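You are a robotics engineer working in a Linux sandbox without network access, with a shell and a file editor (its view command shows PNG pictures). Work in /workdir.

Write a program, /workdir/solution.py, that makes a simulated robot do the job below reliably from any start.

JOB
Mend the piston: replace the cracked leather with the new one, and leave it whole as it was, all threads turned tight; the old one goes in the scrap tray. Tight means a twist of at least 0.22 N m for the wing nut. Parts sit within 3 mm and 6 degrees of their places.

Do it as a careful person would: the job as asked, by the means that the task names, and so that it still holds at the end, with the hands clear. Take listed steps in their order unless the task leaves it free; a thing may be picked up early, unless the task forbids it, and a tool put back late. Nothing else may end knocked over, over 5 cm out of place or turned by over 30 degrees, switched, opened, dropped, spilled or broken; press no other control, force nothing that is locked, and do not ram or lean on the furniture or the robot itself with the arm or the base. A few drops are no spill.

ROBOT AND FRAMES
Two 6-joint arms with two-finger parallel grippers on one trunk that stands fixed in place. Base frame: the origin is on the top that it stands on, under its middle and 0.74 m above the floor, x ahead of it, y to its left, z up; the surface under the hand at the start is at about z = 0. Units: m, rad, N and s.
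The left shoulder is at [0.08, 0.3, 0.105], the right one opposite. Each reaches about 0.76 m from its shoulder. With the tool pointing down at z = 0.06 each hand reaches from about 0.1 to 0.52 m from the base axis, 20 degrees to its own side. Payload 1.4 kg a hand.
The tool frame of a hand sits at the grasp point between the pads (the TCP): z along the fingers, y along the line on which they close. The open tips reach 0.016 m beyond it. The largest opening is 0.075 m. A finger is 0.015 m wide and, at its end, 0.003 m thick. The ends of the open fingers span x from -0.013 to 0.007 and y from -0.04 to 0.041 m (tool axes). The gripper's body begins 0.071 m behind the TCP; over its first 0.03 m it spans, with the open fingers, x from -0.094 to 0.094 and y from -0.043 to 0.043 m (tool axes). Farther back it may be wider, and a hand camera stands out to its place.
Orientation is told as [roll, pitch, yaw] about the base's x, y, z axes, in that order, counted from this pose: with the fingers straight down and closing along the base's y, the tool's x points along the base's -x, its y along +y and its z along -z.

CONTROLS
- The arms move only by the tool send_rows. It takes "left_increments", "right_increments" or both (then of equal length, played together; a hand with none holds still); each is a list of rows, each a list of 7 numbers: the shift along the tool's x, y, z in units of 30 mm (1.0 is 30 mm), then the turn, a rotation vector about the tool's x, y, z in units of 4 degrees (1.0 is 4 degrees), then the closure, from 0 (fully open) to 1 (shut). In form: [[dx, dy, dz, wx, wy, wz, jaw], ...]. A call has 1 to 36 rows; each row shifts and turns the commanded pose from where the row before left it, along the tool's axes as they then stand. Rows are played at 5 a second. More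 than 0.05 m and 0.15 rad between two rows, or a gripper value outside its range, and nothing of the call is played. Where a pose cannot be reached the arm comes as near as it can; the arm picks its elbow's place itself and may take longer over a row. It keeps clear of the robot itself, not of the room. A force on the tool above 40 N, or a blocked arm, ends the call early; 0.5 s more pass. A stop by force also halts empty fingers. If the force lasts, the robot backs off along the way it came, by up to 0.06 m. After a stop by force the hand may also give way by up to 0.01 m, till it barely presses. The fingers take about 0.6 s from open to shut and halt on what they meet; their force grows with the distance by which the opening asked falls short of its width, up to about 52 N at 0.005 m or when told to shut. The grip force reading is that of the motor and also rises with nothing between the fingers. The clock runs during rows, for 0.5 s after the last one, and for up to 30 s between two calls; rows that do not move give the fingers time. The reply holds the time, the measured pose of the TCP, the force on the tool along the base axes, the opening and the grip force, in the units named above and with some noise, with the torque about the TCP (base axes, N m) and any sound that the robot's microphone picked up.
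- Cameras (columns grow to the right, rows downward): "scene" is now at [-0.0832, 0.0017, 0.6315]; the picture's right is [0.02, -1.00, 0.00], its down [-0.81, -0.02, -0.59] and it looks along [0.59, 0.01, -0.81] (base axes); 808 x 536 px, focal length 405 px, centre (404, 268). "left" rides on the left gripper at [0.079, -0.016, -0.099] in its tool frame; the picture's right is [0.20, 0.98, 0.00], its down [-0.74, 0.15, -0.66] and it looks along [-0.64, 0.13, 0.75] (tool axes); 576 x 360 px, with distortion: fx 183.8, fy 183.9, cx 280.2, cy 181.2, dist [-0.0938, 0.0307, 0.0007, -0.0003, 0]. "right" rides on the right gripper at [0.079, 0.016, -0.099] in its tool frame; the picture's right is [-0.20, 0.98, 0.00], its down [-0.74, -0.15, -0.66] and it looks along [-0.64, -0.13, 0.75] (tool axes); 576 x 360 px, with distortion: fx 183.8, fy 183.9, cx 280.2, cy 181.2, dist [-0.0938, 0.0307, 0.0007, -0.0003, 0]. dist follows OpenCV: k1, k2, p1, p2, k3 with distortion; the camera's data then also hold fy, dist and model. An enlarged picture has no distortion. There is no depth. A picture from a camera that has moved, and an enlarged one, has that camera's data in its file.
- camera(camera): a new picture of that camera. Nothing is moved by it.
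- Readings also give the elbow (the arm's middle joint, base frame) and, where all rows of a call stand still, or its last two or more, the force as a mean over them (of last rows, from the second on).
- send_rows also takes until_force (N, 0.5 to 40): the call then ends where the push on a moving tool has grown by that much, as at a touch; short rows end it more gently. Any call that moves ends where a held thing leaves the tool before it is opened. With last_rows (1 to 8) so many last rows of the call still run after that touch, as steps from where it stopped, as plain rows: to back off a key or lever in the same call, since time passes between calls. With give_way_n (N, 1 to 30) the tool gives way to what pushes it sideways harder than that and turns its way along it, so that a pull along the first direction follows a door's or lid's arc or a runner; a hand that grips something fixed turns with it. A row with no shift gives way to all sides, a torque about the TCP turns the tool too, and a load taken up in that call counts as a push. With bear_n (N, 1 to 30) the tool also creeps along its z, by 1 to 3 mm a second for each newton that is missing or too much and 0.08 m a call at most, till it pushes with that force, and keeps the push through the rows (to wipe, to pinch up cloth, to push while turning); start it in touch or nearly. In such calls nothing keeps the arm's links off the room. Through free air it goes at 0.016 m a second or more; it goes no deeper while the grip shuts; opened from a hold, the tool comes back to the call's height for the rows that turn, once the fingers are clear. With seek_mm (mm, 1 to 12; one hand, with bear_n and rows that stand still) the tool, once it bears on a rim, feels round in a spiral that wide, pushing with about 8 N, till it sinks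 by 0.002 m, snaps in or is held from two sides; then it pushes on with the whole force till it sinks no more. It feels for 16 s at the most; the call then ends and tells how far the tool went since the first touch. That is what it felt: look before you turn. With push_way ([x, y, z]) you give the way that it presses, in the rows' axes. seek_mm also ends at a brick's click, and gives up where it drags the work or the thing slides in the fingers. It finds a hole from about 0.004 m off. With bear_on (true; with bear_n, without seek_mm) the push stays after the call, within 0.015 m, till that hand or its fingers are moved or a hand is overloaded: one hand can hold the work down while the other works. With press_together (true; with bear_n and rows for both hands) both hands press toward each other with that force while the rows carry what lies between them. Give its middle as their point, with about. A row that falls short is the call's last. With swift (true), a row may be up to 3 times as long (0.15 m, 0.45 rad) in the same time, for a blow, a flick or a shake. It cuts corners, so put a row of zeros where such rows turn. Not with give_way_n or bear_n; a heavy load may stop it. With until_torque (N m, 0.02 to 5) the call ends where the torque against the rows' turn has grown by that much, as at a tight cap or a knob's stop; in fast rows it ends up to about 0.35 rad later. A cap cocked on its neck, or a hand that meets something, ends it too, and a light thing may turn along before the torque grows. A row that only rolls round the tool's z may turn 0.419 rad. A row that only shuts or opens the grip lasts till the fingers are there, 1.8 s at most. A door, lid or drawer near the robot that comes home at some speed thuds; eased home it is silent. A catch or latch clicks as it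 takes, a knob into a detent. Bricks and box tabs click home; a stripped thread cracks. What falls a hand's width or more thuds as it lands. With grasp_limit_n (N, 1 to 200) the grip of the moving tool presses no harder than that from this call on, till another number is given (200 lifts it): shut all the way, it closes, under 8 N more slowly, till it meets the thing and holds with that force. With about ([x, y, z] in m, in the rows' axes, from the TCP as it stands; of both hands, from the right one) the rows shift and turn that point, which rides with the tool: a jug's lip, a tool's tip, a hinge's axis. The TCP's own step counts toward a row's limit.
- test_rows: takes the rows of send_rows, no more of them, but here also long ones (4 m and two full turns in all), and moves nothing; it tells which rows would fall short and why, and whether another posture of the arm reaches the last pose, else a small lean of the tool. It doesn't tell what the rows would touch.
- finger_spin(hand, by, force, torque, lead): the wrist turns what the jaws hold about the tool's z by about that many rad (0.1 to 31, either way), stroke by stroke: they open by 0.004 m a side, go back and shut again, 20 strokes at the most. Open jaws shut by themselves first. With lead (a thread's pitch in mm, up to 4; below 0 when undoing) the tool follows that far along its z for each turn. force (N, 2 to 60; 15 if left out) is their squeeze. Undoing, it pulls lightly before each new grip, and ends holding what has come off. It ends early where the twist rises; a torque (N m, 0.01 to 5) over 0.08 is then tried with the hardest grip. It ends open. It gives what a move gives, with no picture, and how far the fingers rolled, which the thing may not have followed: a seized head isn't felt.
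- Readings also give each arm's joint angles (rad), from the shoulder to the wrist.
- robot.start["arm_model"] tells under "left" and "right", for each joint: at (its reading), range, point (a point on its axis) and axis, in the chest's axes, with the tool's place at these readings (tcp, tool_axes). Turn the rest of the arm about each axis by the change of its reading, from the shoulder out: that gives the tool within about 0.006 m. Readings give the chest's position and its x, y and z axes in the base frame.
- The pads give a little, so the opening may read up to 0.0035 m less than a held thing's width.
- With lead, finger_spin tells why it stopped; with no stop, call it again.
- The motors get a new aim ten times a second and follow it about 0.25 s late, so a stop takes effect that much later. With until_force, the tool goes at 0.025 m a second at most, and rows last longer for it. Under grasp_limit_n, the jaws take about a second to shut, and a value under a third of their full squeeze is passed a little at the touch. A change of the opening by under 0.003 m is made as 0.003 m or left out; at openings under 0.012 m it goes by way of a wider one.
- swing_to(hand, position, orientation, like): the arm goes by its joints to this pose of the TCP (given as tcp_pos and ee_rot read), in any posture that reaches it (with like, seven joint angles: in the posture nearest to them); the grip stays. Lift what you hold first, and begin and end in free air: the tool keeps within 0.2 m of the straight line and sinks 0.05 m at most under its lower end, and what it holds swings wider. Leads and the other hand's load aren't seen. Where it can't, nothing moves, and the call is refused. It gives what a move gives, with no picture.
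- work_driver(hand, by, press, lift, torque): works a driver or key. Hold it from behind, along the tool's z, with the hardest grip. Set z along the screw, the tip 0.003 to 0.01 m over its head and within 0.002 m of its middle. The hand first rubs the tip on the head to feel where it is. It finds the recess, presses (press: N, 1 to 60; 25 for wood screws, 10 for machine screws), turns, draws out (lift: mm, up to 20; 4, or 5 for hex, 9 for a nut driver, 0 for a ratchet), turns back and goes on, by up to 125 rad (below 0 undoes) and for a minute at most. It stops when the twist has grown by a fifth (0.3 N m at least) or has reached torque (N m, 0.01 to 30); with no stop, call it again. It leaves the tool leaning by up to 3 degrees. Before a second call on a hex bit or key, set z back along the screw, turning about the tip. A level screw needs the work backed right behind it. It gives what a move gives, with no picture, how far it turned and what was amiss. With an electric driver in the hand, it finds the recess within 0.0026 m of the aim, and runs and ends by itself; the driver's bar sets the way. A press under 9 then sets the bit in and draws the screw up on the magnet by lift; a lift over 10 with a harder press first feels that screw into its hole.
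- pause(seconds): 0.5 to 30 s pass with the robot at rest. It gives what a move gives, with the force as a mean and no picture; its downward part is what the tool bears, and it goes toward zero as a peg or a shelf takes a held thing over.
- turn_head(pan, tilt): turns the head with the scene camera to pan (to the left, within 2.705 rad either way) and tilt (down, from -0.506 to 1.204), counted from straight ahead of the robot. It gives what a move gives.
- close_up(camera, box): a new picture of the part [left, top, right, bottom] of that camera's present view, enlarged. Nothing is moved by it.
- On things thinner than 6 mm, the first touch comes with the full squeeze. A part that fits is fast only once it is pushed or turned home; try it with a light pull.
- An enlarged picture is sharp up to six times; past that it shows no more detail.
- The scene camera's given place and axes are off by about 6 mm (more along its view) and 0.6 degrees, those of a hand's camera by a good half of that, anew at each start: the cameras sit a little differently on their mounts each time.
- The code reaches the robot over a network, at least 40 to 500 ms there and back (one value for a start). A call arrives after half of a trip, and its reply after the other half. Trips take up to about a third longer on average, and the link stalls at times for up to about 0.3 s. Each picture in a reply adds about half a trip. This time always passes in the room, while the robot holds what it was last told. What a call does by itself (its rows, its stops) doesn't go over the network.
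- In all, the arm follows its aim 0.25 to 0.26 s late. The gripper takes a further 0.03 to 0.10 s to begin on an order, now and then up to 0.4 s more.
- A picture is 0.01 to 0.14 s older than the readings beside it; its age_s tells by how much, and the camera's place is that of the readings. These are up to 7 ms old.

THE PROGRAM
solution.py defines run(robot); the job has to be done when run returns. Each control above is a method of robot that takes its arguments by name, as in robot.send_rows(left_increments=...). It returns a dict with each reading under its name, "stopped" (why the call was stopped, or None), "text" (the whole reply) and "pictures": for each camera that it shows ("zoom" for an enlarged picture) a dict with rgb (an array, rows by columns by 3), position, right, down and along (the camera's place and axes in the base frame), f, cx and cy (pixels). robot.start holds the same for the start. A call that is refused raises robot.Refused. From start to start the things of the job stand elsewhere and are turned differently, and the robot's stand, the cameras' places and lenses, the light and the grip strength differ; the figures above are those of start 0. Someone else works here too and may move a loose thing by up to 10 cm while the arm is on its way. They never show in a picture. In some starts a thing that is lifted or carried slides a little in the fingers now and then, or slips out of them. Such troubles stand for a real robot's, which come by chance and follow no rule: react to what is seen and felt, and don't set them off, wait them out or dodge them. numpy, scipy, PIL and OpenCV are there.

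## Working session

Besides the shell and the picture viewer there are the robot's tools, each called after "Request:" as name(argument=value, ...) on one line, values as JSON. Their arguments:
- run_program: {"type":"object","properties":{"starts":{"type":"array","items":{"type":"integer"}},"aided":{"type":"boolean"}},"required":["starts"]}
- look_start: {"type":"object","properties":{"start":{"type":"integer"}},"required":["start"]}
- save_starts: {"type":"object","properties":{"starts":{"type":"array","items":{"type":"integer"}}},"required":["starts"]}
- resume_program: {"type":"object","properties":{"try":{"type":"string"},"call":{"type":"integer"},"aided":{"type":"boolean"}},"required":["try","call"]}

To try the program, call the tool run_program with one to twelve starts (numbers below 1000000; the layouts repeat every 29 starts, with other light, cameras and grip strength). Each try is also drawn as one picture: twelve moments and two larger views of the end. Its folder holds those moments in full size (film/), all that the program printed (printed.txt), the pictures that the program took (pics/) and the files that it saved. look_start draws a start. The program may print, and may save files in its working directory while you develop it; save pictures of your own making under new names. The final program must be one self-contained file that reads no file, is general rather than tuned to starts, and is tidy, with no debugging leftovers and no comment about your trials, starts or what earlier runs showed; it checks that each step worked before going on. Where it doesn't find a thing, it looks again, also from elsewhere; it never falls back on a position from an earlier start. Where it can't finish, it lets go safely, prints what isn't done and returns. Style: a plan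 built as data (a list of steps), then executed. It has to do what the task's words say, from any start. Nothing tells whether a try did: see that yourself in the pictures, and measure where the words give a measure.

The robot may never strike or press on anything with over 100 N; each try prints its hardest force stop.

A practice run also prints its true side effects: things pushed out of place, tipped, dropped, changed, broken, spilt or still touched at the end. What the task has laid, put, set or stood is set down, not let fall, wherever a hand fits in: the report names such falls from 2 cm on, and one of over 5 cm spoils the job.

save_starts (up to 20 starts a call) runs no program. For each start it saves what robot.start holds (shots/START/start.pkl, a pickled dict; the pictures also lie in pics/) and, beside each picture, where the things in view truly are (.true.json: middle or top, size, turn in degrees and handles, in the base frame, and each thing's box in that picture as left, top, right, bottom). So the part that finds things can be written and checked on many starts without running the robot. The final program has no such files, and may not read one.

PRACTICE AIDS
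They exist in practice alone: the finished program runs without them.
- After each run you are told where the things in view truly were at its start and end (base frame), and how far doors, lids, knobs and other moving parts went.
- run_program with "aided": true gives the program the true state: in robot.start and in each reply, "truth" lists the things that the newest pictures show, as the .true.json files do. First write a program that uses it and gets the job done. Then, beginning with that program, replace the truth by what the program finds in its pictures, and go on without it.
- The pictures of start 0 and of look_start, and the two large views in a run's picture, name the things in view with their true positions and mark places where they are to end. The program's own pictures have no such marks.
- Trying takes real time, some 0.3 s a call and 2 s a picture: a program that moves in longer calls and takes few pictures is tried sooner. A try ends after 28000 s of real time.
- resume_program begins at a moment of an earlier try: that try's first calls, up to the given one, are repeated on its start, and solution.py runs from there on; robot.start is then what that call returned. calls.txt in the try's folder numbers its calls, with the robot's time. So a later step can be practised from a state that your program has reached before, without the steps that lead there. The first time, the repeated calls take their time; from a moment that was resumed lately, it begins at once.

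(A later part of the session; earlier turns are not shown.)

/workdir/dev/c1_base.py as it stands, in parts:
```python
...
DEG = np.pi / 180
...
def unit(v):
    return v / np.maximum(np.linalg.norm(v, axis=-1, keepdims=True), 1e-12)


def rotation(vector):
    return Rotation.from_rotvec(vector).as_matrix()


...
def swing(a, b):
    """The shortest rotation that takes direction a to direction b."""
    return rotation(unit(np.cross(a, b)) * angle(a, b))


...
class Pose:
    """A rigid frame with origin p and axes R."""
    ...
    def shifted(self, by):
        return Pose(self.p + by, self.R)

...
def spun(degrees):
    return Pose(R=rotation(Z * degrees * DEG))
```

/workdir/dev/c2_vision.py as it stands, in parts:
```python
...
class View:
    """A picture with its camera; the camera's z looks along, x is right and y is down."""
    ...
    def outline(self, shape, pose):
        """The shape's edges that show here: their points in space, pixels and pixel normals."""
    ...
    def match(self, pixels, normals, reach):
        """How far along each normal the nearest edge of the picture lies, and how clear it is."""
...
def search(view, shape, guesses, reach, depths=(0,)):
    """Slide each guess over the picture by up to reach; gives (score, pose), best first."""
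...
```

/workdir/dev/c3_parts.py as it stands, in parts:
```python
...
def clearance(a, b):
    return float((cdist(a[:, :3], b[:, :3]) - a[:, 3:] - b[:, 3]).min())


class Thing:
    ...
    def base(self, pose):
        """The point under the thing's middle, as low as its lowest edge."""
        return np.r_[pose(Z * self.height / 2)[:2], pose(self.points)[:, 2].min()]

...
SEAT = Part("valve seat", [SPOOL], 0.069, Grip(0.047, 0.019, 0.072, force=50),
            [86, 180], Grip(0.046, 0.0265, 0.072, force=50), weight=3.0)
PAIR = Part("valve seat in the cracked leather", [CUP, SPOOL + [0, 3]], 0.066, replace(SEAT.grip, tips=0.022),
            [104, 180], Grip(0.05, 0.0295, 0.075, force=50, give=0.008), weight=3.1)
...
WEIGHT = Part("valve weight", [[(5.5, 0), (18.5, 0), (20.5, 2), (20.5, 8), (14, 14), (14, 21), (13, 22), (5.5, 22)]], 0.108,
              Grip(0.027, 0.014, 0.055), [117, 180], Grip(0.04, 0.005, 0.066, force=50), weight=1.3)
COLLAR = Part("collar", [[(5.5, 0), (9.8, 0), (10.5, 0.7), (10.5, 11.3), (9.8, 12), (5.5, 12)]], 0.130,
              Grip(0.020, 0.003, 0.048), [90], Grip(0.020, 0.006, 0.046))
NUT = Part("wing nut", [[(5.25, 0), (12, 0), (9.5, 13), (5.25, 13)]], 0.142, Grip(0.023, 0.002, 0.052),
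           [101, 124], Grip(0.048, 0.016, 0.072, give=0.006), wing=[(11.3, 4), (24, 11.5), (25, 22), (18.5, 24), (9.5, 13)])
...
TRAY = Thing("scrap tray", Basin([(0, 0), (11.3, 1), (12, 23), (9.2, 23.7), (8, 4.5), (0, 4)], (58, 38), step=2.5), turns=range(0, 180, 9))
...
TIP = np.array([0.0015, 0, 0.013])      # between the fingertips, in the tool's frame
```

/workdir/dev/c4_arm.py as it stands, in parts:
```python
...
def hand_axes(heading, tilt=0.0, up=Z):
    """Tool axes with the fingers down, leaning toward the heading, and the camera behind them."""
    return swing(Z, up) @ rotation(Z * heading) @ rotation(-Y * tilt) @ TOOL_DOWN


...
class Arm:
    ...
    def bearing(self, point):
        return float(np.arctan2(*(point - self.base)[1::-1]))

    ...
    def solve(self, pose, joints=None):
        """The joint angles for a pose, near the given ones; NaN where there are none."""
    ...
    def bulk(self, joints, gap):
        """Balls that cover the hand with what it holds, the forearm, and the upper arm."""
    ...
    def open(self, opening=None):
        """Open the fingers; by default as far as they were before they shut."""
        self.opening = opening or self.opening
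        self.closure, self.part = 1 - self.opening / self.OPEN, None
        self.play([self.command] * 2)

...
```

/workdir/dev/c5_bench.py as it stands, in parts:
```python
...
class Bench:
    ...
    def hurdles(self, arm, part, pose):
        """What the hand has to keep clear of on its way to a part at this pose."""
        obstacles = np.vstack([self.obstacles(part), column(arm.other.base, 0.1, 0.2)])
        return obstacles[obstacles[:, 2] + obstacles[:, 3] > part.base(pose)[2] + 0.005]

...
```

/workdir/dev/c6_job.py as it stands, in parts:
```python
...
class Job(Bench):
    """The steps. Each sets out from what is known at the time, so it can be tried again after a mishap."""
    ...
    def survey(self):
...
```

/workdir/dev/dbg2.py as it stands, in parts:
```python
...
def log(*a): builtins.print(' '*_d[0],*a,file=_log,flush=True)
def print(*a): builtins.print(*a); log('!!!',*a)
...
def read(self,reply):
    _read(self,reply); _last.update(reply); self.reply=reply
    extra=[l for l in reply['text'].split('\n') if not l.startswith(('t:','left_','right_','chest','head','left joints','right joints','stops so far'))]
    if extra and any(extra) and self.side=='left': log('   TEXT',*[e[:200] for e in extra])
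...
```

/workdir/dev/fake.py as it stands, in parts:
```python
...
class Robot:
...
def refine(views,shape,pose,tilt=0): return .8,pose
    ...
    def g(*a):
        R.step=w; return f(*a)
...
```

View /tmp/m.png

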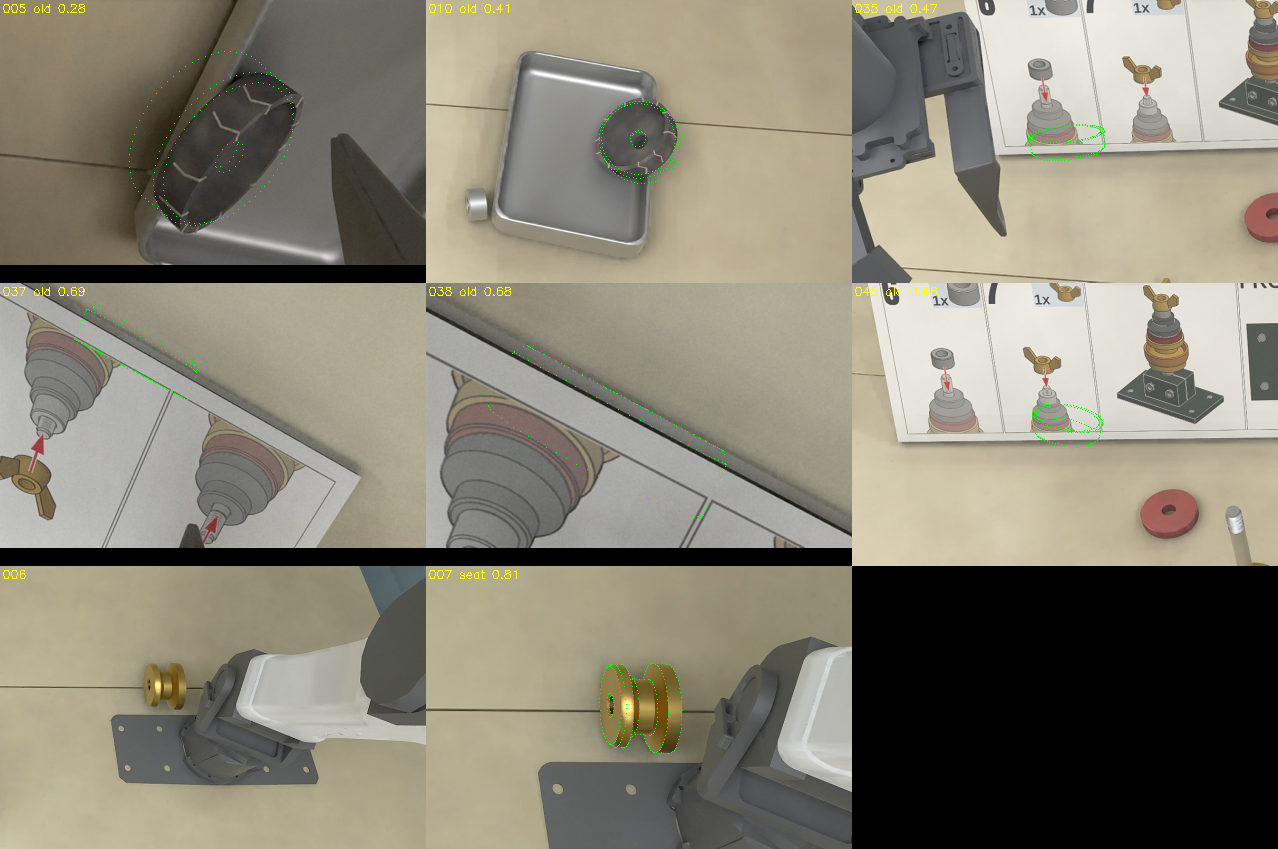

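```bash
cd /workdir/dev; cat > t_dir.py <<'E'
import pickle,glob,re,sys
exec(''.join(open(f).read() for f in sorted(glob.glob('/workdir/dev/c[1-3]_*.py'))))
np.set_printoptions(precision=2,suppress=True)
N=dict(old=OLD,new=NEW,seat=SEAT,pair=PAIR,disc=DISC,weight=WEIGHT,collar=COLLAR,nut=NUT,tray=TRAY)
_S={}
def load(d,k):
    S=_S.setdefault(d,None) or _S.__setitem__(d,pickle.load(open(d+'/shots.pkl','rb'))) or _S[d]
    return View(dict(S[k],rgb=cv2.imread(d+'/'+k+'.jpg')[...,::-1])),S[k]['fits']
def weakest(v,shape,pose):
    _,px,n=v.outline(shape,pose)
    if len(px)<20: return 0,0
    miss,clear=v.match(px,n,1.2); a=clear*(abs(miss)<1)
    t=np.arange(0,np.pi,np.pi/8); w=(n@np.array([np.cos(t),np.sin(t)]))**4
    return (a@w/w.sum(0)).min(), (a@w).min()/w.sum(0).mean()
if __name__=='__main__':
  rows=[]
  for f in sorted(glob.glob('/workdir/runs/0[45]*/log.txt')):
    d=f[:-8]; infind=False; cur=[]
    for l in open(f):
        if '> find' in l: infind=True; cur=[]
        m=re.search(r'see (\d+) (\w+) ([\d.]+) at',l)
        if infind and m and m[2] in N and m[2]!='tray' and float(m[3])>=.4 and 'new' not in m[2]:
            v,fits=load(d,m[1]); name,q,p,R,_=fits[0]; a,b=weakest(v,N[name].shape,Pose(p,R))
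            rows.append((d[-12:],m[1],name,q,a,b,p))
        if '< find' in l or '!!!' in l: infind=False
  pickle.dump(rows,open('/tmp/rows.pkl','wb')); print(len(rows))
  import matplotlib
E
python3 t_dir.py 2>&1 | head -1; python3 - <<'E'
import pickle,numpy as np
r=pickle.load(open('/tmp/rows.pkl','rb'))
for lo,hi in ((.4,.45),(.45,.5),(.5,.57),(.57,.65),(.65,1)):
    s=[x for x in r if lo<=x[3]<hi]; print(lo,hi,len(s),'weakest',np.histogram([x[5] for x in s],[0,.05,.1,.15,.2,.25,.3,.4,.5,1])[0])
for x in r:
    if x[3]>=.57 and x[5]<.3 or x[3]<.57 and x[5]>.3: print(x[0],x[1],x[2],'%.2f %.2f %.2f'%x[3:6],(x[6]*1e3).round().astype(int))
E
```

```text
489
0.4 0.45 160 weakest [47 23  2  7  8 16 47 10  0]
0.45 0.5 109 weakest [43 13  3  6  5  7 19 13  0]
0.5 0.57 77 weakest [27  4  2  3  4  1  4 29  3]
0.57 0.65 27 weakest [10  1  2  1  0  0  1  7  5]
0.65 1 93 weakest [12  1  1  0  0  0  4 16 59]
045_start136 062 disc 0.54 0.53 0.51 [214  33  -4]
045_start136 063 disc 0.54 0.52 0.50 [220  26  -5]
045_start140 177 nut 0.53 0.48 0.34 [183 100  15]
045_start140 191 nut 0.51 0.39 0.42 [246  47  20]
045_start140 237 nut 0.57 0.49 0.49 [296 292  12]
045_start143 041 nut 0.50 0.39 0.41 [138 118   9]
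045_start143 158 nut 0.51 0.46 0.31 [147 101  30]
045_start143 167 nut 0.46 0.37 0.40 [149  98  26]
045_start143 185 nut 0.54 0.44 0.37 [288 326   7]
046_start162 139 collar 0.49 0.39 0.34 [270 223  16]
047_start177 105 disc 0.49 0.42 0.39 [468 -37  23]
047_start177 106 disc 0.48 0.42 0.39 [463 -33  21]
047_start177 107 disc 0.49 0.44 0.42 [463 -33  21]
047_start197 107 disc 0.68 0.11 0.02 [300 496 -55]
047_start197 108 disc 0.71 0.11 0.02 [271 493 -11]
047_start197 109 disc 0.71 0.10 0.02 [253 486  11]
048_start208 056 weight 0.47 0.41 0.41 [ 369 -177   10]
048_start208 057 weight 0.42 0.41 0.40 [ 370 -177    9]
048_start208 071 weight 0.46 0.44 0.40 [178  52 137]
048_start211 059 weight 0.42 0.40 0.37 [318 156   3]
048_start211 062 weight 0.45 0.40 0.42 [311 154  15]
048_start211 096 weight 0.45 0.30 0.37 [ 535 -585   12]
048_start211 173 weight 0.42 0.42 0.31 [161 -31  74]
048_start211 243 weight 0.48 0.43 0.45 [338 167 -30]
048_start211 246 weight 0.42 0.33 0.34 [309 153  16]
048_start211 281 weight 0.46 0.36 0.38 [ 556 -602    7]
048_start211 362 weight 0.58 0.16 0.03 [453 -47 -52]
048_start211 421 weight 0.43 0.41 0.39 [329 161 -14]
048_start211 422 weight 0.43 0.32 0.33 [302 149  26]
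048_start211 426 weight 0.45 0.34 0.39 [308 153  18]
048_start211 457 weight 0.44 0.33 0.34 [ 536 -577   27]
048_start211 599 weight 0.45 0.41 0.42 [332 164 -20]
048_start211 602 weight 0.43 0.34 0.36 [298 147  32]
048_start211 604 weight 0.44 0.39 0.41 [326 160 -10]
048_start211 635 weight 0.58 0.25 0.05 [  48 -306  112]
048_start211 637 weight 0.45 0.42 0.34 [ 575 -608  -11]
048_start211 638 weight 0.42 0.33 0.36 [ 557 -602    0]
048_start211 639 weight 0.42 0.32 0.33 [ 526 -569   35]
048_start211 720 weight 0.40 0.33 0.32 [152  55  11]
048_start211 790 weight 0.46 0.39 0.37 [317 157   4]
048_start211 791 weight 0.44 0.34 0.33 [313 155  11]
048_start211 794 weight 0.43 0.39 0.41 [319 157   1]
048_start211 820 weight 0.58 0.26 0.05 [  50 -310  105]
048_start211 832 weight 0.44 0.40 0.34 [ 576 -612  -16]
048_start211 907 weight 0.40 0.34 0.33 [152  54  11]
048_start227 075 old 0.41 0.34 0.33 [ 361 -142   25]
048_start227 076 old 0.50 0.44 0.42 [ 358 -142   30]
053_start211 003 old 0.57 0.51 0.50 [ 113 -269   41]
054_start211 003 old 0.57 0.48 0.47 [ 113 -269   41]
055_start230 129 weight 0.41 0.31 0.31 [284 379  23]
055_start230 130 weight 0.40 0.32 0.34 [287 379  17]
055_start230 169 nut 0.42 0.38 0.37 [285 291  22]
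055_start231 058 disc 0.70 0.20 0.04 [412 -33 -45]
055_start231 072 old 0.47 0.39 0.37 [ 380 -314   25]
055_start231 073 old 0.50 0.41 0.39 [ 380 -314   25]
055_start231 118 seat 0.51 0.43 0.47 [279 144  59]
055_start231 123 seat 0.41 0.35 0.36 [231 544  14]
055_start231 127 seat 0.44 0.36 0.35 [283 146  54]
055_start231 135 seat 0.45 0.41 0.40 [318 157   7]
055_start231 137 seat 0.44 0.37 0.36 [281 146  56]
055_start233 051 weight 0.45 0.39 0.43 [329 272  15]
055_start233 072 old 0.46 0.42 0.40 [ 377 -199    3]
055_start233 073 old 0.54 0.49 0.45 [ 359 -200   27]
055_start233 149 collar 0.46 0.41 0.35 [281 242  16]
055_start234 050 collar 0.66 0.07 0.01 [446 210 -16]
055_start234 051 collar 0.66 0.09 0.02 [452 200 -14]
055_start234 052 collar 0.66 0.07 0.01 [445 209 -16]
055_start234 053 collar 0.66 0.09 0.02 [448 198 -12]
055_start234 154 collar 0.58 0.08 0.01 [143 468  41]
055_start235 045 collar 0.61 0.13 0.03 [407  22 -15]
055_start235 046 collar 0.59 0.25 0.06 [388  22 -11]
055_start235 047 collar 0.62 0.15 0.04 [395  16 -13]
055_start235 048 collar 0.60 0.13 0.03 [408  21 -17]
055_start235 246 old 0.45 0.37 0.44 [251 -33 -26]
055_start235 311 old 0.40 0.35 0.38 [253 -33 -30]
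055_start235 398 old 0.41 0.40 0.34 [248 -30 -24]
055_start235 589 old 0.45 0.41 0.40 [251 -32 -26]
055_start236 055 collar 0.61 0.51 0.13 [390 177  13]
055_start236 056 collar 0.62 0.61 0.16 [388 189   9]
055_start236 076 pair 0.42 0.43 0.38 [308  19  14]
055_start236 082 pair 0.50 0.50 0.48 [329   2  -6]
055_start236 083 pair 0.42 0.37 0.42 [291   2  14]
055_start236 085 pair 0.44 0.38 0.43 [290   2  16]
055_start236 086 pair 0.43 0.44 0.42 [323   2   1]
055_start236 088 pair 0.49 0.49 0.46 [330   2  -9]
055_start236 090 pair 0.44 0.37 0.42 [291   2  15]
055_start236 097 pair 0.40 0.35 0.30 [296 147  19]
055_start236 145 pair 0.43 0.40 0.34 [307  14  27]
055_start236 174 pair 0.41 0.40 0.31 [309  16  15]
055_start236 189 pair 0.46 0.42 0.35 [175 170   0]
055_start236 215 seat 0.48 0.35 0.39 [295 147  23]
055_start236 216 seat 0.55 0.48 0.49 [284   2  30]
055_start236 218 seat 0.49 0.36 0.39 [295 146  24]
055_start236 224 seat 0.54 0.49 0.50 [282   2  33]
055_start236 237 old 0.51 0.49 0.48 [307   2  11]
055_start237 057 disc 0.92 0.19 0.04 [ 468 -260   44]
055_start237 077 old 0.53 0.44 0.40 [ 249 -197   16]
055_start238 073 weight 0.40 0.36 0.34 [317 158  20]
055_start238 086 weight 0.59 0.08 0.01 [123 356  19]
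055_start238 109 old 0.45 0.37 0.33 [ 359 -265   33]
056_start236 003 seat 0.53 0.47 0.47 [331 -90  37]
056_start236 005 seat 0.53 0.48 0.47 [330 -90  39]
056_start236 011 seat 0.52 0.48 0.48 [331 -90  38]
056_start236 013 seat 0.52 0.48 0.48 [331 -90  38]
056_start236 018 seat 0.52 0.47 0.47 [331 -90  38]
056_start236 020 seat 0.53 0.48 0.46 [331 -90  38]
056_start236 025 seat 0.52 0.48 0.47 [330 -90  39]
056_start236 027 seat 0.54 0.47 0.46 [331 -90  38]
056_start236 032 seat 0.53 0.48 0.48 [331 -90  38]
056_start236 034 seat 0.53 0.49 0.48 [330 -90  39]
056_start236 045 seat 0.53 0.48 0.48 [330 -90  40]
056_start236 054 seat 0.47 0.47 0.47 [287 143  51]
056_start236 055 seat 0.41 0.37 0.39 [283 142  57]
056_start236 066 seat 0.43 0.35 0.36 [480 312  27]
056_start236 067 seat 0.43 0.33 0.37 [506 247 -12]
056_start236 075 seat 0.43 0.42 0.34 [341 -96  10]
056_start236 112 seat 0.43 0.39 0.39 [ 356 -106   13]
056_start236 113 seat 0.40 0.34 0.30 [367 -82  41]
056_start236 142 seat 0.41 0.39 0.34 [352 -85  39]
056_start236 173 seat 0.53 0.47 0.46 [331 -90  38]
056_start236 175 seat 0.52 0.47 0.46 [330 -90  39]
056_start236 177 seat 0.48 0.44 0.44 [288 144  50]
056_start236 179 seat 0.48 0.47 0.47 [287 144  51]
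056_start236 188 seat 0.54 0.49 0.49 [330 -90  39]
056_start236 190 seat 0.40 0.32 0.33 [480 312  26]
056_start236 191 seat 0.42 0.31 0.33 [509 248 -14]
056_start236 198 seat 0.53 0.47 0.46 [330 -90  39]
056_start236 200 seat 0.52 0.48 0.48 [331 -90  38]
056_start236 205 seat 0.53 0.50 0.48 [330 -90  39]
056_start236 207 seat 0.54 0.48 0.48 [331 -90  38]
057_start238 010 weight 0.48 0.40 0.39 [474 203  35]
057_start238 030 weight 0.47 0.40 0.44 [257 386  20]
057_start238 076 nut 0.53 0.46 0.35 [539 332 -64]
058_start235 010 old 0.41 0.34 0.31 [ 314 -150   17]
058_start235 012 old 0.41 0.33 0.30 [ 306 -149   26]
058_start235 015 old 0.40 0.35 0.32 [ 312 -150   19]
058_start235 045 old 0.46 0.41 0.30 [490 359   0]
058_start235 062 old 0.45 0.40 0.31 [491 359   0]
058_start235 076 old 0.40 0.36 0.33 [ 314 -150   17]
058_start235 078 old 0.42 0.35 0.34 [ 311 -151   19]
058_start235 083 old 0.40 0.33 0.30 [ 313 -150   17]
058_start235 085 old 0.40 0.35 0.32 [ 313 -149   15]
058_start235 098 old 0.59 0.03 0.01 [434 252  42]
058_start235 099 old 0.59 0.03 0.01 [432 242  44]
058_start235 100 old 0.66 0.06 0.01 [423 230  33]
058_start235 138 old 0.69 0.44 0.09 [427 112  59]
058_start235 152 old 0.40 0.36 0.34 [ 313 -150   18]
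058_start235 154 old 0.41 0.36 0.35 [ 312 -151   17]
058_start235 155 old 0.41 0.33 0.31 [ 307 -150   24]
058_start235 169 old 0.41 0.36 0.35 [ 311 -151   18]
058_start235 178 old 0.69 0.51 0.10 [430 113  57]
058_start235 180 old 0.58 0.52 0.11 [449 115  45]
058_start235 199 old 0.44 0.35 0.34 [ 310 -150   20]
058_start235 215 old 0.40 0.36 0.33 [ 313 -150   19]
058_start235 216 old 0.42 0.37 0.36 [ 310 -150   19]
058_start235 236 old 0.48 0.42 0.30 [492 360  -2]
058_start235 251 old 0.69 0.15 0.03 [ 194 -114   38]
058_start235 252 old 0.70 0.25 0.04 [222 -98  15]
```

```bash
cd /workdir/dev; cat > t_lean.py <<'E'
from t_dir import *
d='/workdir/runs/058_start235'; out=[]
for k in ('005','010'):
    v,f=load(d,k); mid=Pose(f[0][2],f[0][3])(Z*.0075)
    res=[]
    for fall in (20,30,40,50,140,152):
        gs=[spun(t)@Pose(R=rotation(X*fall*DEG)) for t in range(0,360,20)]; gs=[g.shifted(mid-g(Z*.0075)) for g in gs]
        for s,p in search(v,OLD.shape,gs,.015,(-.01,0,.01,.02,.03))[:4]:
            q,pp=refine([v],OLD.shape,p); res.append((q,s,fall,pp))
    res.sort(key=lambda r:-r[0])
    for q,s,fall,pp in res[:3]: print(k,'%.2f %.2f'%(q,s),fall,(pp(Z*.0075)*1e3).round(),pp.axis)
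    im=v.rgb.copy()
    for u in v.outline(OLD.shape,res[0][3])[1].astype(int): im[u[1],u[0]]=(0,255,0)
    out.append(cv2.resize(im,(500,330)) if k=='005' else cv2.resize(im[130:350,280:613],(500,330)))
cv2.imwrite('/tmp/m.png',np.hstack(out)[...,::-1])
E
python3 t_lean.py; cat > cov4.py <<'E'
src=open('/workdir/dev/fake.py').read().split("if __name__=='__main__':")[0]
exec(src)
R=Robot(0); R.step=''; job=Job(R); job.survey(); arm=job.arms[1]; part=SEAT
pose=Pose((.125,-.239,.022),swing(Z,unit(np.array([-.068,-.995,.076])))); obstacles=job.hurdles(arm,part,pose)
for way in (0,30,60):
  pull=rotation(Z*way*DEG)@X*.045
  for lean in (45,30):
    o=[]
    for hd in (-60,-30,0,30,60,90):
        Rm=rotation(unit(np.cross(Z,pull))*lean*DEG)@hand_axes(arm.bearing(pose.p)+hd*DEG)
        top=Pose(np.r_[(part.base(pose))[:2],pose(part.points)[:,2].max()]-Rm@TIP,Rm)
        js=[arm.solve(p) for p in (top.shifted(pull/2+Z*.03),top,top.shifted(pull))]
        if min(map(arm.slack,js))<0: o.append('x'); continue
        o.append('s%.2f f%.0f o%.0f'%(min(map(arm.slack,js)),1e3*min(clearance(*arm.bulk(j,0)[::2]) for j in js),1e3*min(clearance(np.vstack(arm.bulk(j,0)[:2]),obstacles) for j in js)))
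    print(way,lean,' | '.join(o))
E
python3 cov4.py
```

```text
005 0.37 0.26 40 [ 300. -145.    5.] [0.03 0.66 0.75]
005 0.34 0.24 50 [ 296. -144.    9.] [0.01 0.74 0.68]
005 0.34 0.24 40 [ 285. -153.   29.] [0.04 0.68 0.74]
010 0.82 0.39 40 [ 304. -146.   32.] [0.09 0.67 0.73]
010 0.82 0.39 40 [ 304. -146.   32.] [0.09 0.67 0.73]
010 0.82 0.38 40 [ 304. -146.   32.] [0.09 0.67 0.73]
0 45 x | x | x | x | x | x
0 30 s0.07 f-22 o36 | s0.08 f-35 o36 | s0.06 f-39 o36 | s0.03 f-5 o35 | x | x
30 45 x | x | x | x | x | x
30 30 s0.04 f-3 o36 | s0.06 f-34 o35 | s0.06 f-30 o35 | s0.05 f-17 o35 | s0.01 f1 o35 | x
60 45 x | x | x | x | x | x
60 30 s0.02 f3 o35 | s0.05 f-29 o35 | s0.07 f-31 o34 | s0.07 f-34 o34 | s0.04 f1 o34 | x
```

View /tmp/m.png

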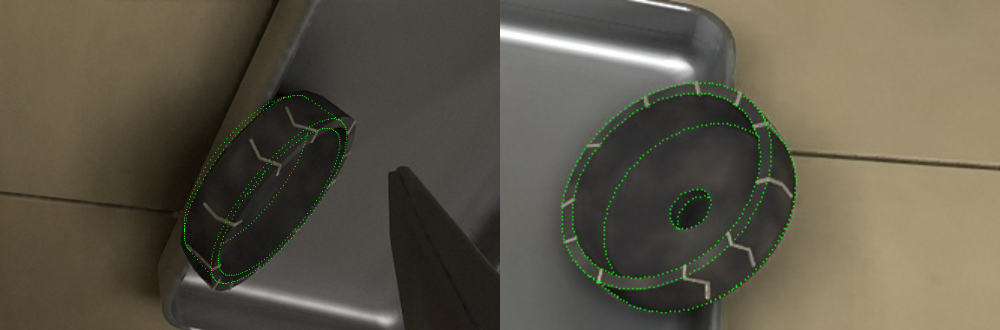

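```bash
cd /workdir/dev; ls; wc -l c?_*.py; cat b.sh; for f in c?_*.py; do diff -q $f bak/k/$f; done
```

```text
arm0.py
ax.py
b.sh
bak
c1_base.py
c2_vision.py
c3_parts.py
c4_arm.py
c5_bench.py
c6_job.py
cov.py
cov2.py
cov3.py
cov4.py
ctx.sh
dbg.py
dbg2.py
e.py
e1.py
e10.py
e11.py
e12.py
e13.py
e14.py
e15.py
e2.py
e3.py
e4.py
e5.py
e6.py
e7.py
e8.py
e9.py
ecommon.py
ed.py
en.py
fake.py
g1.py
g10.py
g2.py
g3.py
g4.py
g5.py
g6.py
g7.py
g8.py
g9.py
h1.py
h2.py
inj.py
inj2.py
kin.py
last.sh
lg.sh
mont.py
off.py
old_c3.txt
old_c4.txt
ov.py
resume.py
sl.py
t_dir.py
t_held.py
t_leaf.py
t_lean.py
t_ref.py
t_scan.py
t_tray.py
tq.py
tr.py
tr2.py
vis0.py
x1.py
x2.py
xs.py
  101 c1_base.py
  284 c2_vision.py
  129 c3_parts.py
  252 c4_arm.py
  231 c5_bench.py
  656 c6_job.py
 1653 total
#!/bin/bash
cd /workdir/dev; cat c[1-9]_*.py "$@" > ../solution.py; python3 -m py_compile ../solution.py
Files c3_parts.py and bak/k/c3_parts.py differ
Files c5_bench.py and bak/k/c5_bench.py differ
Files c6_job.py and bak/k/c6_job.py differ
```

```bash
cd /workdir/dev; for f in c?_*.py; do diff -u bak/k/$f $f; done
```

```text
--- bak/k/c3_parts.py	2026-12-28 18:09:23.362567718 +0000
+++ c3_parts.py	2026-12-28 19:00:00.798452487 +0000
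@@ -54,7 +54,7 @@
 class Part(Thing):
     """A turned part: its sections as (radius, height) in mm, and the height of its foot on the rod.
 
-    It may fall over by any of the given angles; it is then taken with the second grip."""
+    It may lean or fall over by any of the given angles; once fallen, it is taken with the second grip."""
 
     def __init__(self, name, profiles, seat, grip, falls=(), fallen_grip=None, weight=0.0, wing=None, sure=SURE):
         step = min(1.2, np.vstack(profiles)[:, 0].max() / 16)
@@ -86,13 +86,13 @@
 PULL = replace(SQUASH, width=0.052, tips=0.002, force=25, give=0.007)        # the same, while it clings to the seat
 PINCH = Grip(0.0036, 0.007, 0.024, give=0.002, aside=0.0265, tilt=35 * DEG)  # on its wall
 RUBBER = Grip(0.0425, 0.0045, 0.068, force=9, give=0.003, shrink=0.023)
-OLD = Part("cracked leather", [CUP], 0.066, PINCH, [180], SQUASH, sure=0.3)
-NEW = Part("new leather", [CUP], 0.066, PINCH, [180], SQUASH)
+OLD = Part("cracked leather", [CUP], 0.066, PINCH, [28, 152, 180], SQUASH, sure=0.3)
+NEW = Part("new leather", [CUP], 0.066, PINCH, [28, 152, 180], SQUASH)
 SEAT = Part("valve seat", [SPOOL], 0.069, Grip(0.047, 0.019, 0.072, force=50),
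             [86, 180], Grip(0.046, 0.0265, 0.072, force=50), weight=3.0)
 PAIR = Part("valve seat in the cracked leather", [CUP, SPOOL + [0, 3]], 0.066, replace(SEAT.grip, tips=0.022),
             [104, 180], Grip(0.05, 0.0295, 0.075, force=50, give=0.008), weight=3.1)
-DISC = Part("valve disc", [[(5.5, 0), (22, 0), (22, 9), (5.5, 9)]], 0.099, RUBBER, [90], RUBBER)
+DISC = Part("valve disc", [[(5.5, 0), (22, 0), (22, 9), (5.5, 9)]], 0.099, RUBBER, [25, 90], RUBBER)
 WEIGHT = Part("valve weight", [[(5.5, 0), (18.5, 0), (20.5, 2), (20.5, 8), (14, 14), (14, 21), (13, 22), (5.5, 22)]], 0.108,
               Grip(0.027, 0.014, 0.055), [117, 180], Grip(0.04, 0.005, 0.066, force=50), weight=1.3)
 COLLAR = Part("collar", [[(5.5, 0), (9.8, 0), (10.5, 0.7), (10.5, 11.3), (9.8, 12), (5.5, 12)]], 0.130,
--- bak/k/c5_bench.py	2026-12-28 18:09:23.362617118 +0000
+++ c5_bench.py	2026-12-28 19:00:00.799534110 +0000
@@ -16,6 +16,7 @@
     def __init__(self, robot):
         self.places = {}    # poses of the things that are known to be on the table
         self.hints = {}     # where things were last
+        self.finds = {}     # where searches have found them so far
         self.arms = left, right = Arm(robot, "left", self.hints), Arm(robot, "right", self.hints)
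         left.other, right.other = right, left
         self.head = Camera(robot, "scene")
@@ -40,7 +41,8 @@
             for pose in poses(option):
                 joints = arm.solve(pose)
                 barred = any(norm(pose.p - bar.p) < 0.05 and norm(pose.R - bar.R) < 0.15 for bar in arm.barred)
-                room = -1.0 if barred or arm.slack(joints) < 0.04 else min(room, 0.2 * arm.slack(joints))
+                sunk = pose(arm.BODY[:, :3])[:, 2].min() < 0.002
+                room = -1.0 if barred or sunk or arm.slack(joints) < 0.04 else min(room, 0.2 * arm.slack(joints))
                 if room > best[1]:
                     room = min(room, arm.room(joints, gap, obstacles, floor, lenience=10))
                 if room <= best[1]:
@@ -129,9 +131,12 @@
                 yield from from_hands(tile, turn)
 
     def may_stand(self, thing, pose, view):
-        """Whether a thing that seems to be there is on the table, and not another thing or a picture of one."""
+        """Whether a thing that seems to be there is on the table, and not an arm, another thing or a picture of one."""
         eye, foot = view.camera.p, grounded(view, pose, Pose()).p
-        if LEAFLET in self.places and cdist(np.linspace(eye, foot, 100), self.places[LEAFLET](LEAFLET.bulk[:, :3])).min() < 0.017:
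+        sight = balls(np.linspace(eye, foot + unit(eye - foot) * 0.03, 100), 0)
+        if LEAFLET in self.places and clearance(sight, LEAFLET.bulk_at(self.places[LEAFLET])) < 0.004:
+            return False
+        if any(clearance(sight, np.vstack(arm.bulk(arm.joints, arm.gap)[1:])) < -0.025 for arm in self.arms):
             return False
         if thing in (OLD, NEW) and (view.warmth(pose(thing.points * [0.8, 0.8, 1])) > 0.2) != (thing is NEW):
             return False
@@ -140,18 +145,22 @@
         return abs(thing.lift(pose)) < 0.045 and all(apart(pose.p, other.p) > 0.025 for known, other in self.places.items() if known is not TRAY)
 
     def find(self, thing):
-        """Search the table for a thing, and give its pose."""
-        for camera, middle, reach, spacing in self.outlooks(self.hints.get(thing)):
+        """Search the table for a thing, and give its pose. Where it was found before, it has to show more clearly."""
+        hint, finds = self.hints.get(thing), self.finds.setdefault(thing, [])
+        for camera, middle, reach, spacing in self.outlooks(hint):
             view, fits = camera.zoom(grid(middle, reach, spacing), 0.03), []
-            guesses = scan(view, thing.shape, thing.stances + thing.fallen, middle, reach, spacing)
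+            guesses = scan(view, thing.shape, thing.stances + thing.fallen * (hint is not None), middle, reach, spacing)
             for guess in [guess for guess in guesses if self.may_stand(thing, guess, view)][:4]:
                 close = camera.zoom(guess(thing.points), 0.012 + 0.05 * (thing is TRAY))
                 share, pose = locate(close, thing.shape, [guess], 0.012, 0.02)
+                share -= 0.07 * sum(apart(pose.p, earlier) < 0.025 for earlier in finds)
                 if share > thing.sure + 0.12 and self.may_stand(thing, pose, view):
                     fits.append((share, pose))
             if fits:
                 pose = max(fits, key=lambda fit: fit[0])[1]
+                finds.append(pose.p)
                 return grounded(view, pose, pose.shifted(-Z * thing.lift(pose))) if camera is self.head else pose
+        finds.clear()
         if self.rod:
             self.hints[thing] = self.rod.p      # the next try will look on the rod
         raise Missing(f"the {thing.name} is nowhere to be seen")
@@ -161,13 +170,25 @@
             self.places[thing] = self.find(thing)
         return self.places[thing]
 
+    def forget(self, thing):
+        """Have a thing searched for when it is next needed; gives the pose that it had."""
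+        self.hints[thing] = self.places[thing].p
+        return self.places.pop(thing)
+
     def confirm(self, arm, thing, reach, stances=(Pose(),)):
         """See a thing again where it was; if it has gone, it will be searched for."""
-        guess = self.places.pop(thing)
-        self.hints[thing] = guess.p
-        self.places[thing] = self.see(arm, thing, guess, reach, stances, rise=0.022)
+        self.places[thing] = self.see(arm, thing, self.forget(thing), reach, stances, rise=0.022)
         return self.places[thing]
 
+    def in_tray(self, part):
+        middle = self.place_of(part)(Z * part.height / 2)
+        return (abs(self.place_of(TRAY).inverse()(middle)[:2]) < TRAY_PLAY).all()
+
+    def hurdles(self, arm, part, pose):
+        """What the hand has to keep clear of on its way to a part at this pose."""
+        obstacles = np.vstack([self.obstacles(part), column(arm.other.base, 0.1, 0.2)])
+        return obstacles[obstacles[:, 2] + obstacles[:, 3] > part.base(pose)[2] + 0.005]
+
     def free_spot(self, arm, taker):
         """The pose in which the arm sets down what it holds on a clear spot, where the taker can get it.
 
@@ -203,9 +224,8 @@
             ways = [(grip, along + turn * DEG) for turn in (90, -90)]
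         else:
             ways = [(replace(grip, aside=aside), way) for way in headings(heading) for aside in {grip.aside, -grip.aside}]
-        obstacles = np.vstack([self.obstacles(part), column(arm.other.base, 0.1, 0.2)])
         return self.choose(arm, sorted(ways, key=lambda way: abs(wrap(way[1] - heading))),
                            lambda way: [gripping(part.handle(pose).raised(lift), *way) for lift in (0, 0.03, 0.06)], grip.opening,
-                           obstacles[obstacles[:, 2] + obstacles[:, 3] > part.base(pose)[2] + 0.005], least=least)
+                           self.hurdles(arm, part, pose), least=least)
 
 
--- bak/k/c6_job.py	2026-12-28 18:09:23.362640069 +0000
+++ c6_job.py	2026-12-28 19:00:00.800514978 +0000
@@ -100,14 +100,20 @@
         self.see_held(arm)
         return True
 
-    def set_down(self, arm, goal, opening=None):
-        """Lower the held part till it rests on something, let go and see where it is."""
-        part, heights = arm.part, []
+    def lower(self, arm, goal):
+        """Go down toward the goal and beyond till the hand stops sinking; gives the pose that it then presses toward."""
+        heights = []
         for height in np.arange(0.018, -0.035, -0.003):
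             arm.move(goal.shifted(Z * height))
             heights.append(arm.pose.p[2])
             if len(heights) > 2 and heights[-3] - heights[-1] < 0.0025:
                 break
+        return goal.shifted(Z * height)
+
+    def set_down(self, arm, goal, opening=None):
+        """Lower the held part till it rests on something, let go and see where it is."""
+        part = arm.part
+        self.lower(arm, goal)
         arm.relax()
         pose = self.places[part] = arm.pose @ arm.held
         if part is OLD:
@@ -136,7 +142,35 @@
         for grip, least, tilt, arm in product(grips, (self.SCANT, -0.002), tilts, (taker, taker.other)):
             if self.pick_up(arm, part, replace(grip, tilt=tilt * DEG), least):
                 return self.park(arm, taker)
-        raise Wedged(f"the {part.name} is out of reach")
+        if self.in_tray(part) or not any(self.rake(arm, part) for arm in (taker, taker.other)):
+            self.forget(part)
+            raise Wedged(f"the {part.name} is out of reach")
+
+    def rake(self, arm, part):
+        """Press the shut fingertips on a part that they cannot get around and draw it into the open; tells whether the arm can."""
+        pose = self.places[part]
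+        obstacles = self.hurdles(arm, part, pose)
+        pulls = [rotation(Z * way * DEG) @ X * 0.045 for way in range(0, 360, 30)]
+        pulls.sort(key=lambda pull: -clearance(balls([part.base(pose) + pull], 0), obstacles))
+
+        def stroke(way):
+            pull, behind, lean, heading = way
+            R = rotation(unit(np.cross(Z, pull)) * lean * DEG) @ hand_axes(heading)
+            top = Pose(np.r_[(part.base(pose) - pull * behind)[:2], pose(part.points)[:, 2].max()] - R @ TIP, R)
+            return [top.shifted(pull / 2 + Z * 0.03), top, top.shifted(pull)]
+
+        way, _ = self.choose(arm, product(pulls[:3], (0.2, 0), (45, 30), headings(arm.bearing(pose.p), 90)), stroke, 0, obstacles, least=0)
+        if way is None:
+            return False
+        arm.open(0.001)
+        for reach in (0.03, 0.012):
+            self.travel(arm, stroke(way)[0])
+            pose = self.confirm(arm, part, reach)
+        pull, pressed = way[0], self.lower(arm, stroke(way)[1])
+        self.places[part] = pose.shifted(pull)
+        arm.move(pressed, pressed.shifted(pull), pressed.shifted(pull + Z * 0.045))
+        self.confirm(arm, part, 0.04)
+        return True
 
     def fetch(self, arm, part):
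         """Get a part squarely into this hand, from wherever it is."""
@@ -513,14 +547,11 @@
 
     def scrap(self):
         """Lay the cracked leather in the tray."""
-        def in_tray():
-            return (abs(self.place_of(TRAY).inverse()(self.place_of(OLD).p)[:2]) < TRAY_PLAY).all()
-
         arm = min(self.arms, key=lambda each: apart(each.base, self.place_of(TRAY).p))
         try:
             self.fetch(arm, OLD)
         except Wedged:
-            if in_tray():
+            if self.in_tray(OLD):
                 return
             raise
         opening = min(arm.opening, 0.064)
@@ -538,7 +569,7 @@
         self.set_down(arm, arm.placing(Pose(tray.p + Z * TRAY_FLOOR), heading), opening)
         with suppress(Trouble):
             self.confirm(arm, TRAY, 0.02)
-        if not in_tray():
+        if not self.in_tray(OLD):
             raise Trouble("the cracked leather is not in the tray")
 
     # ---- the rest
```

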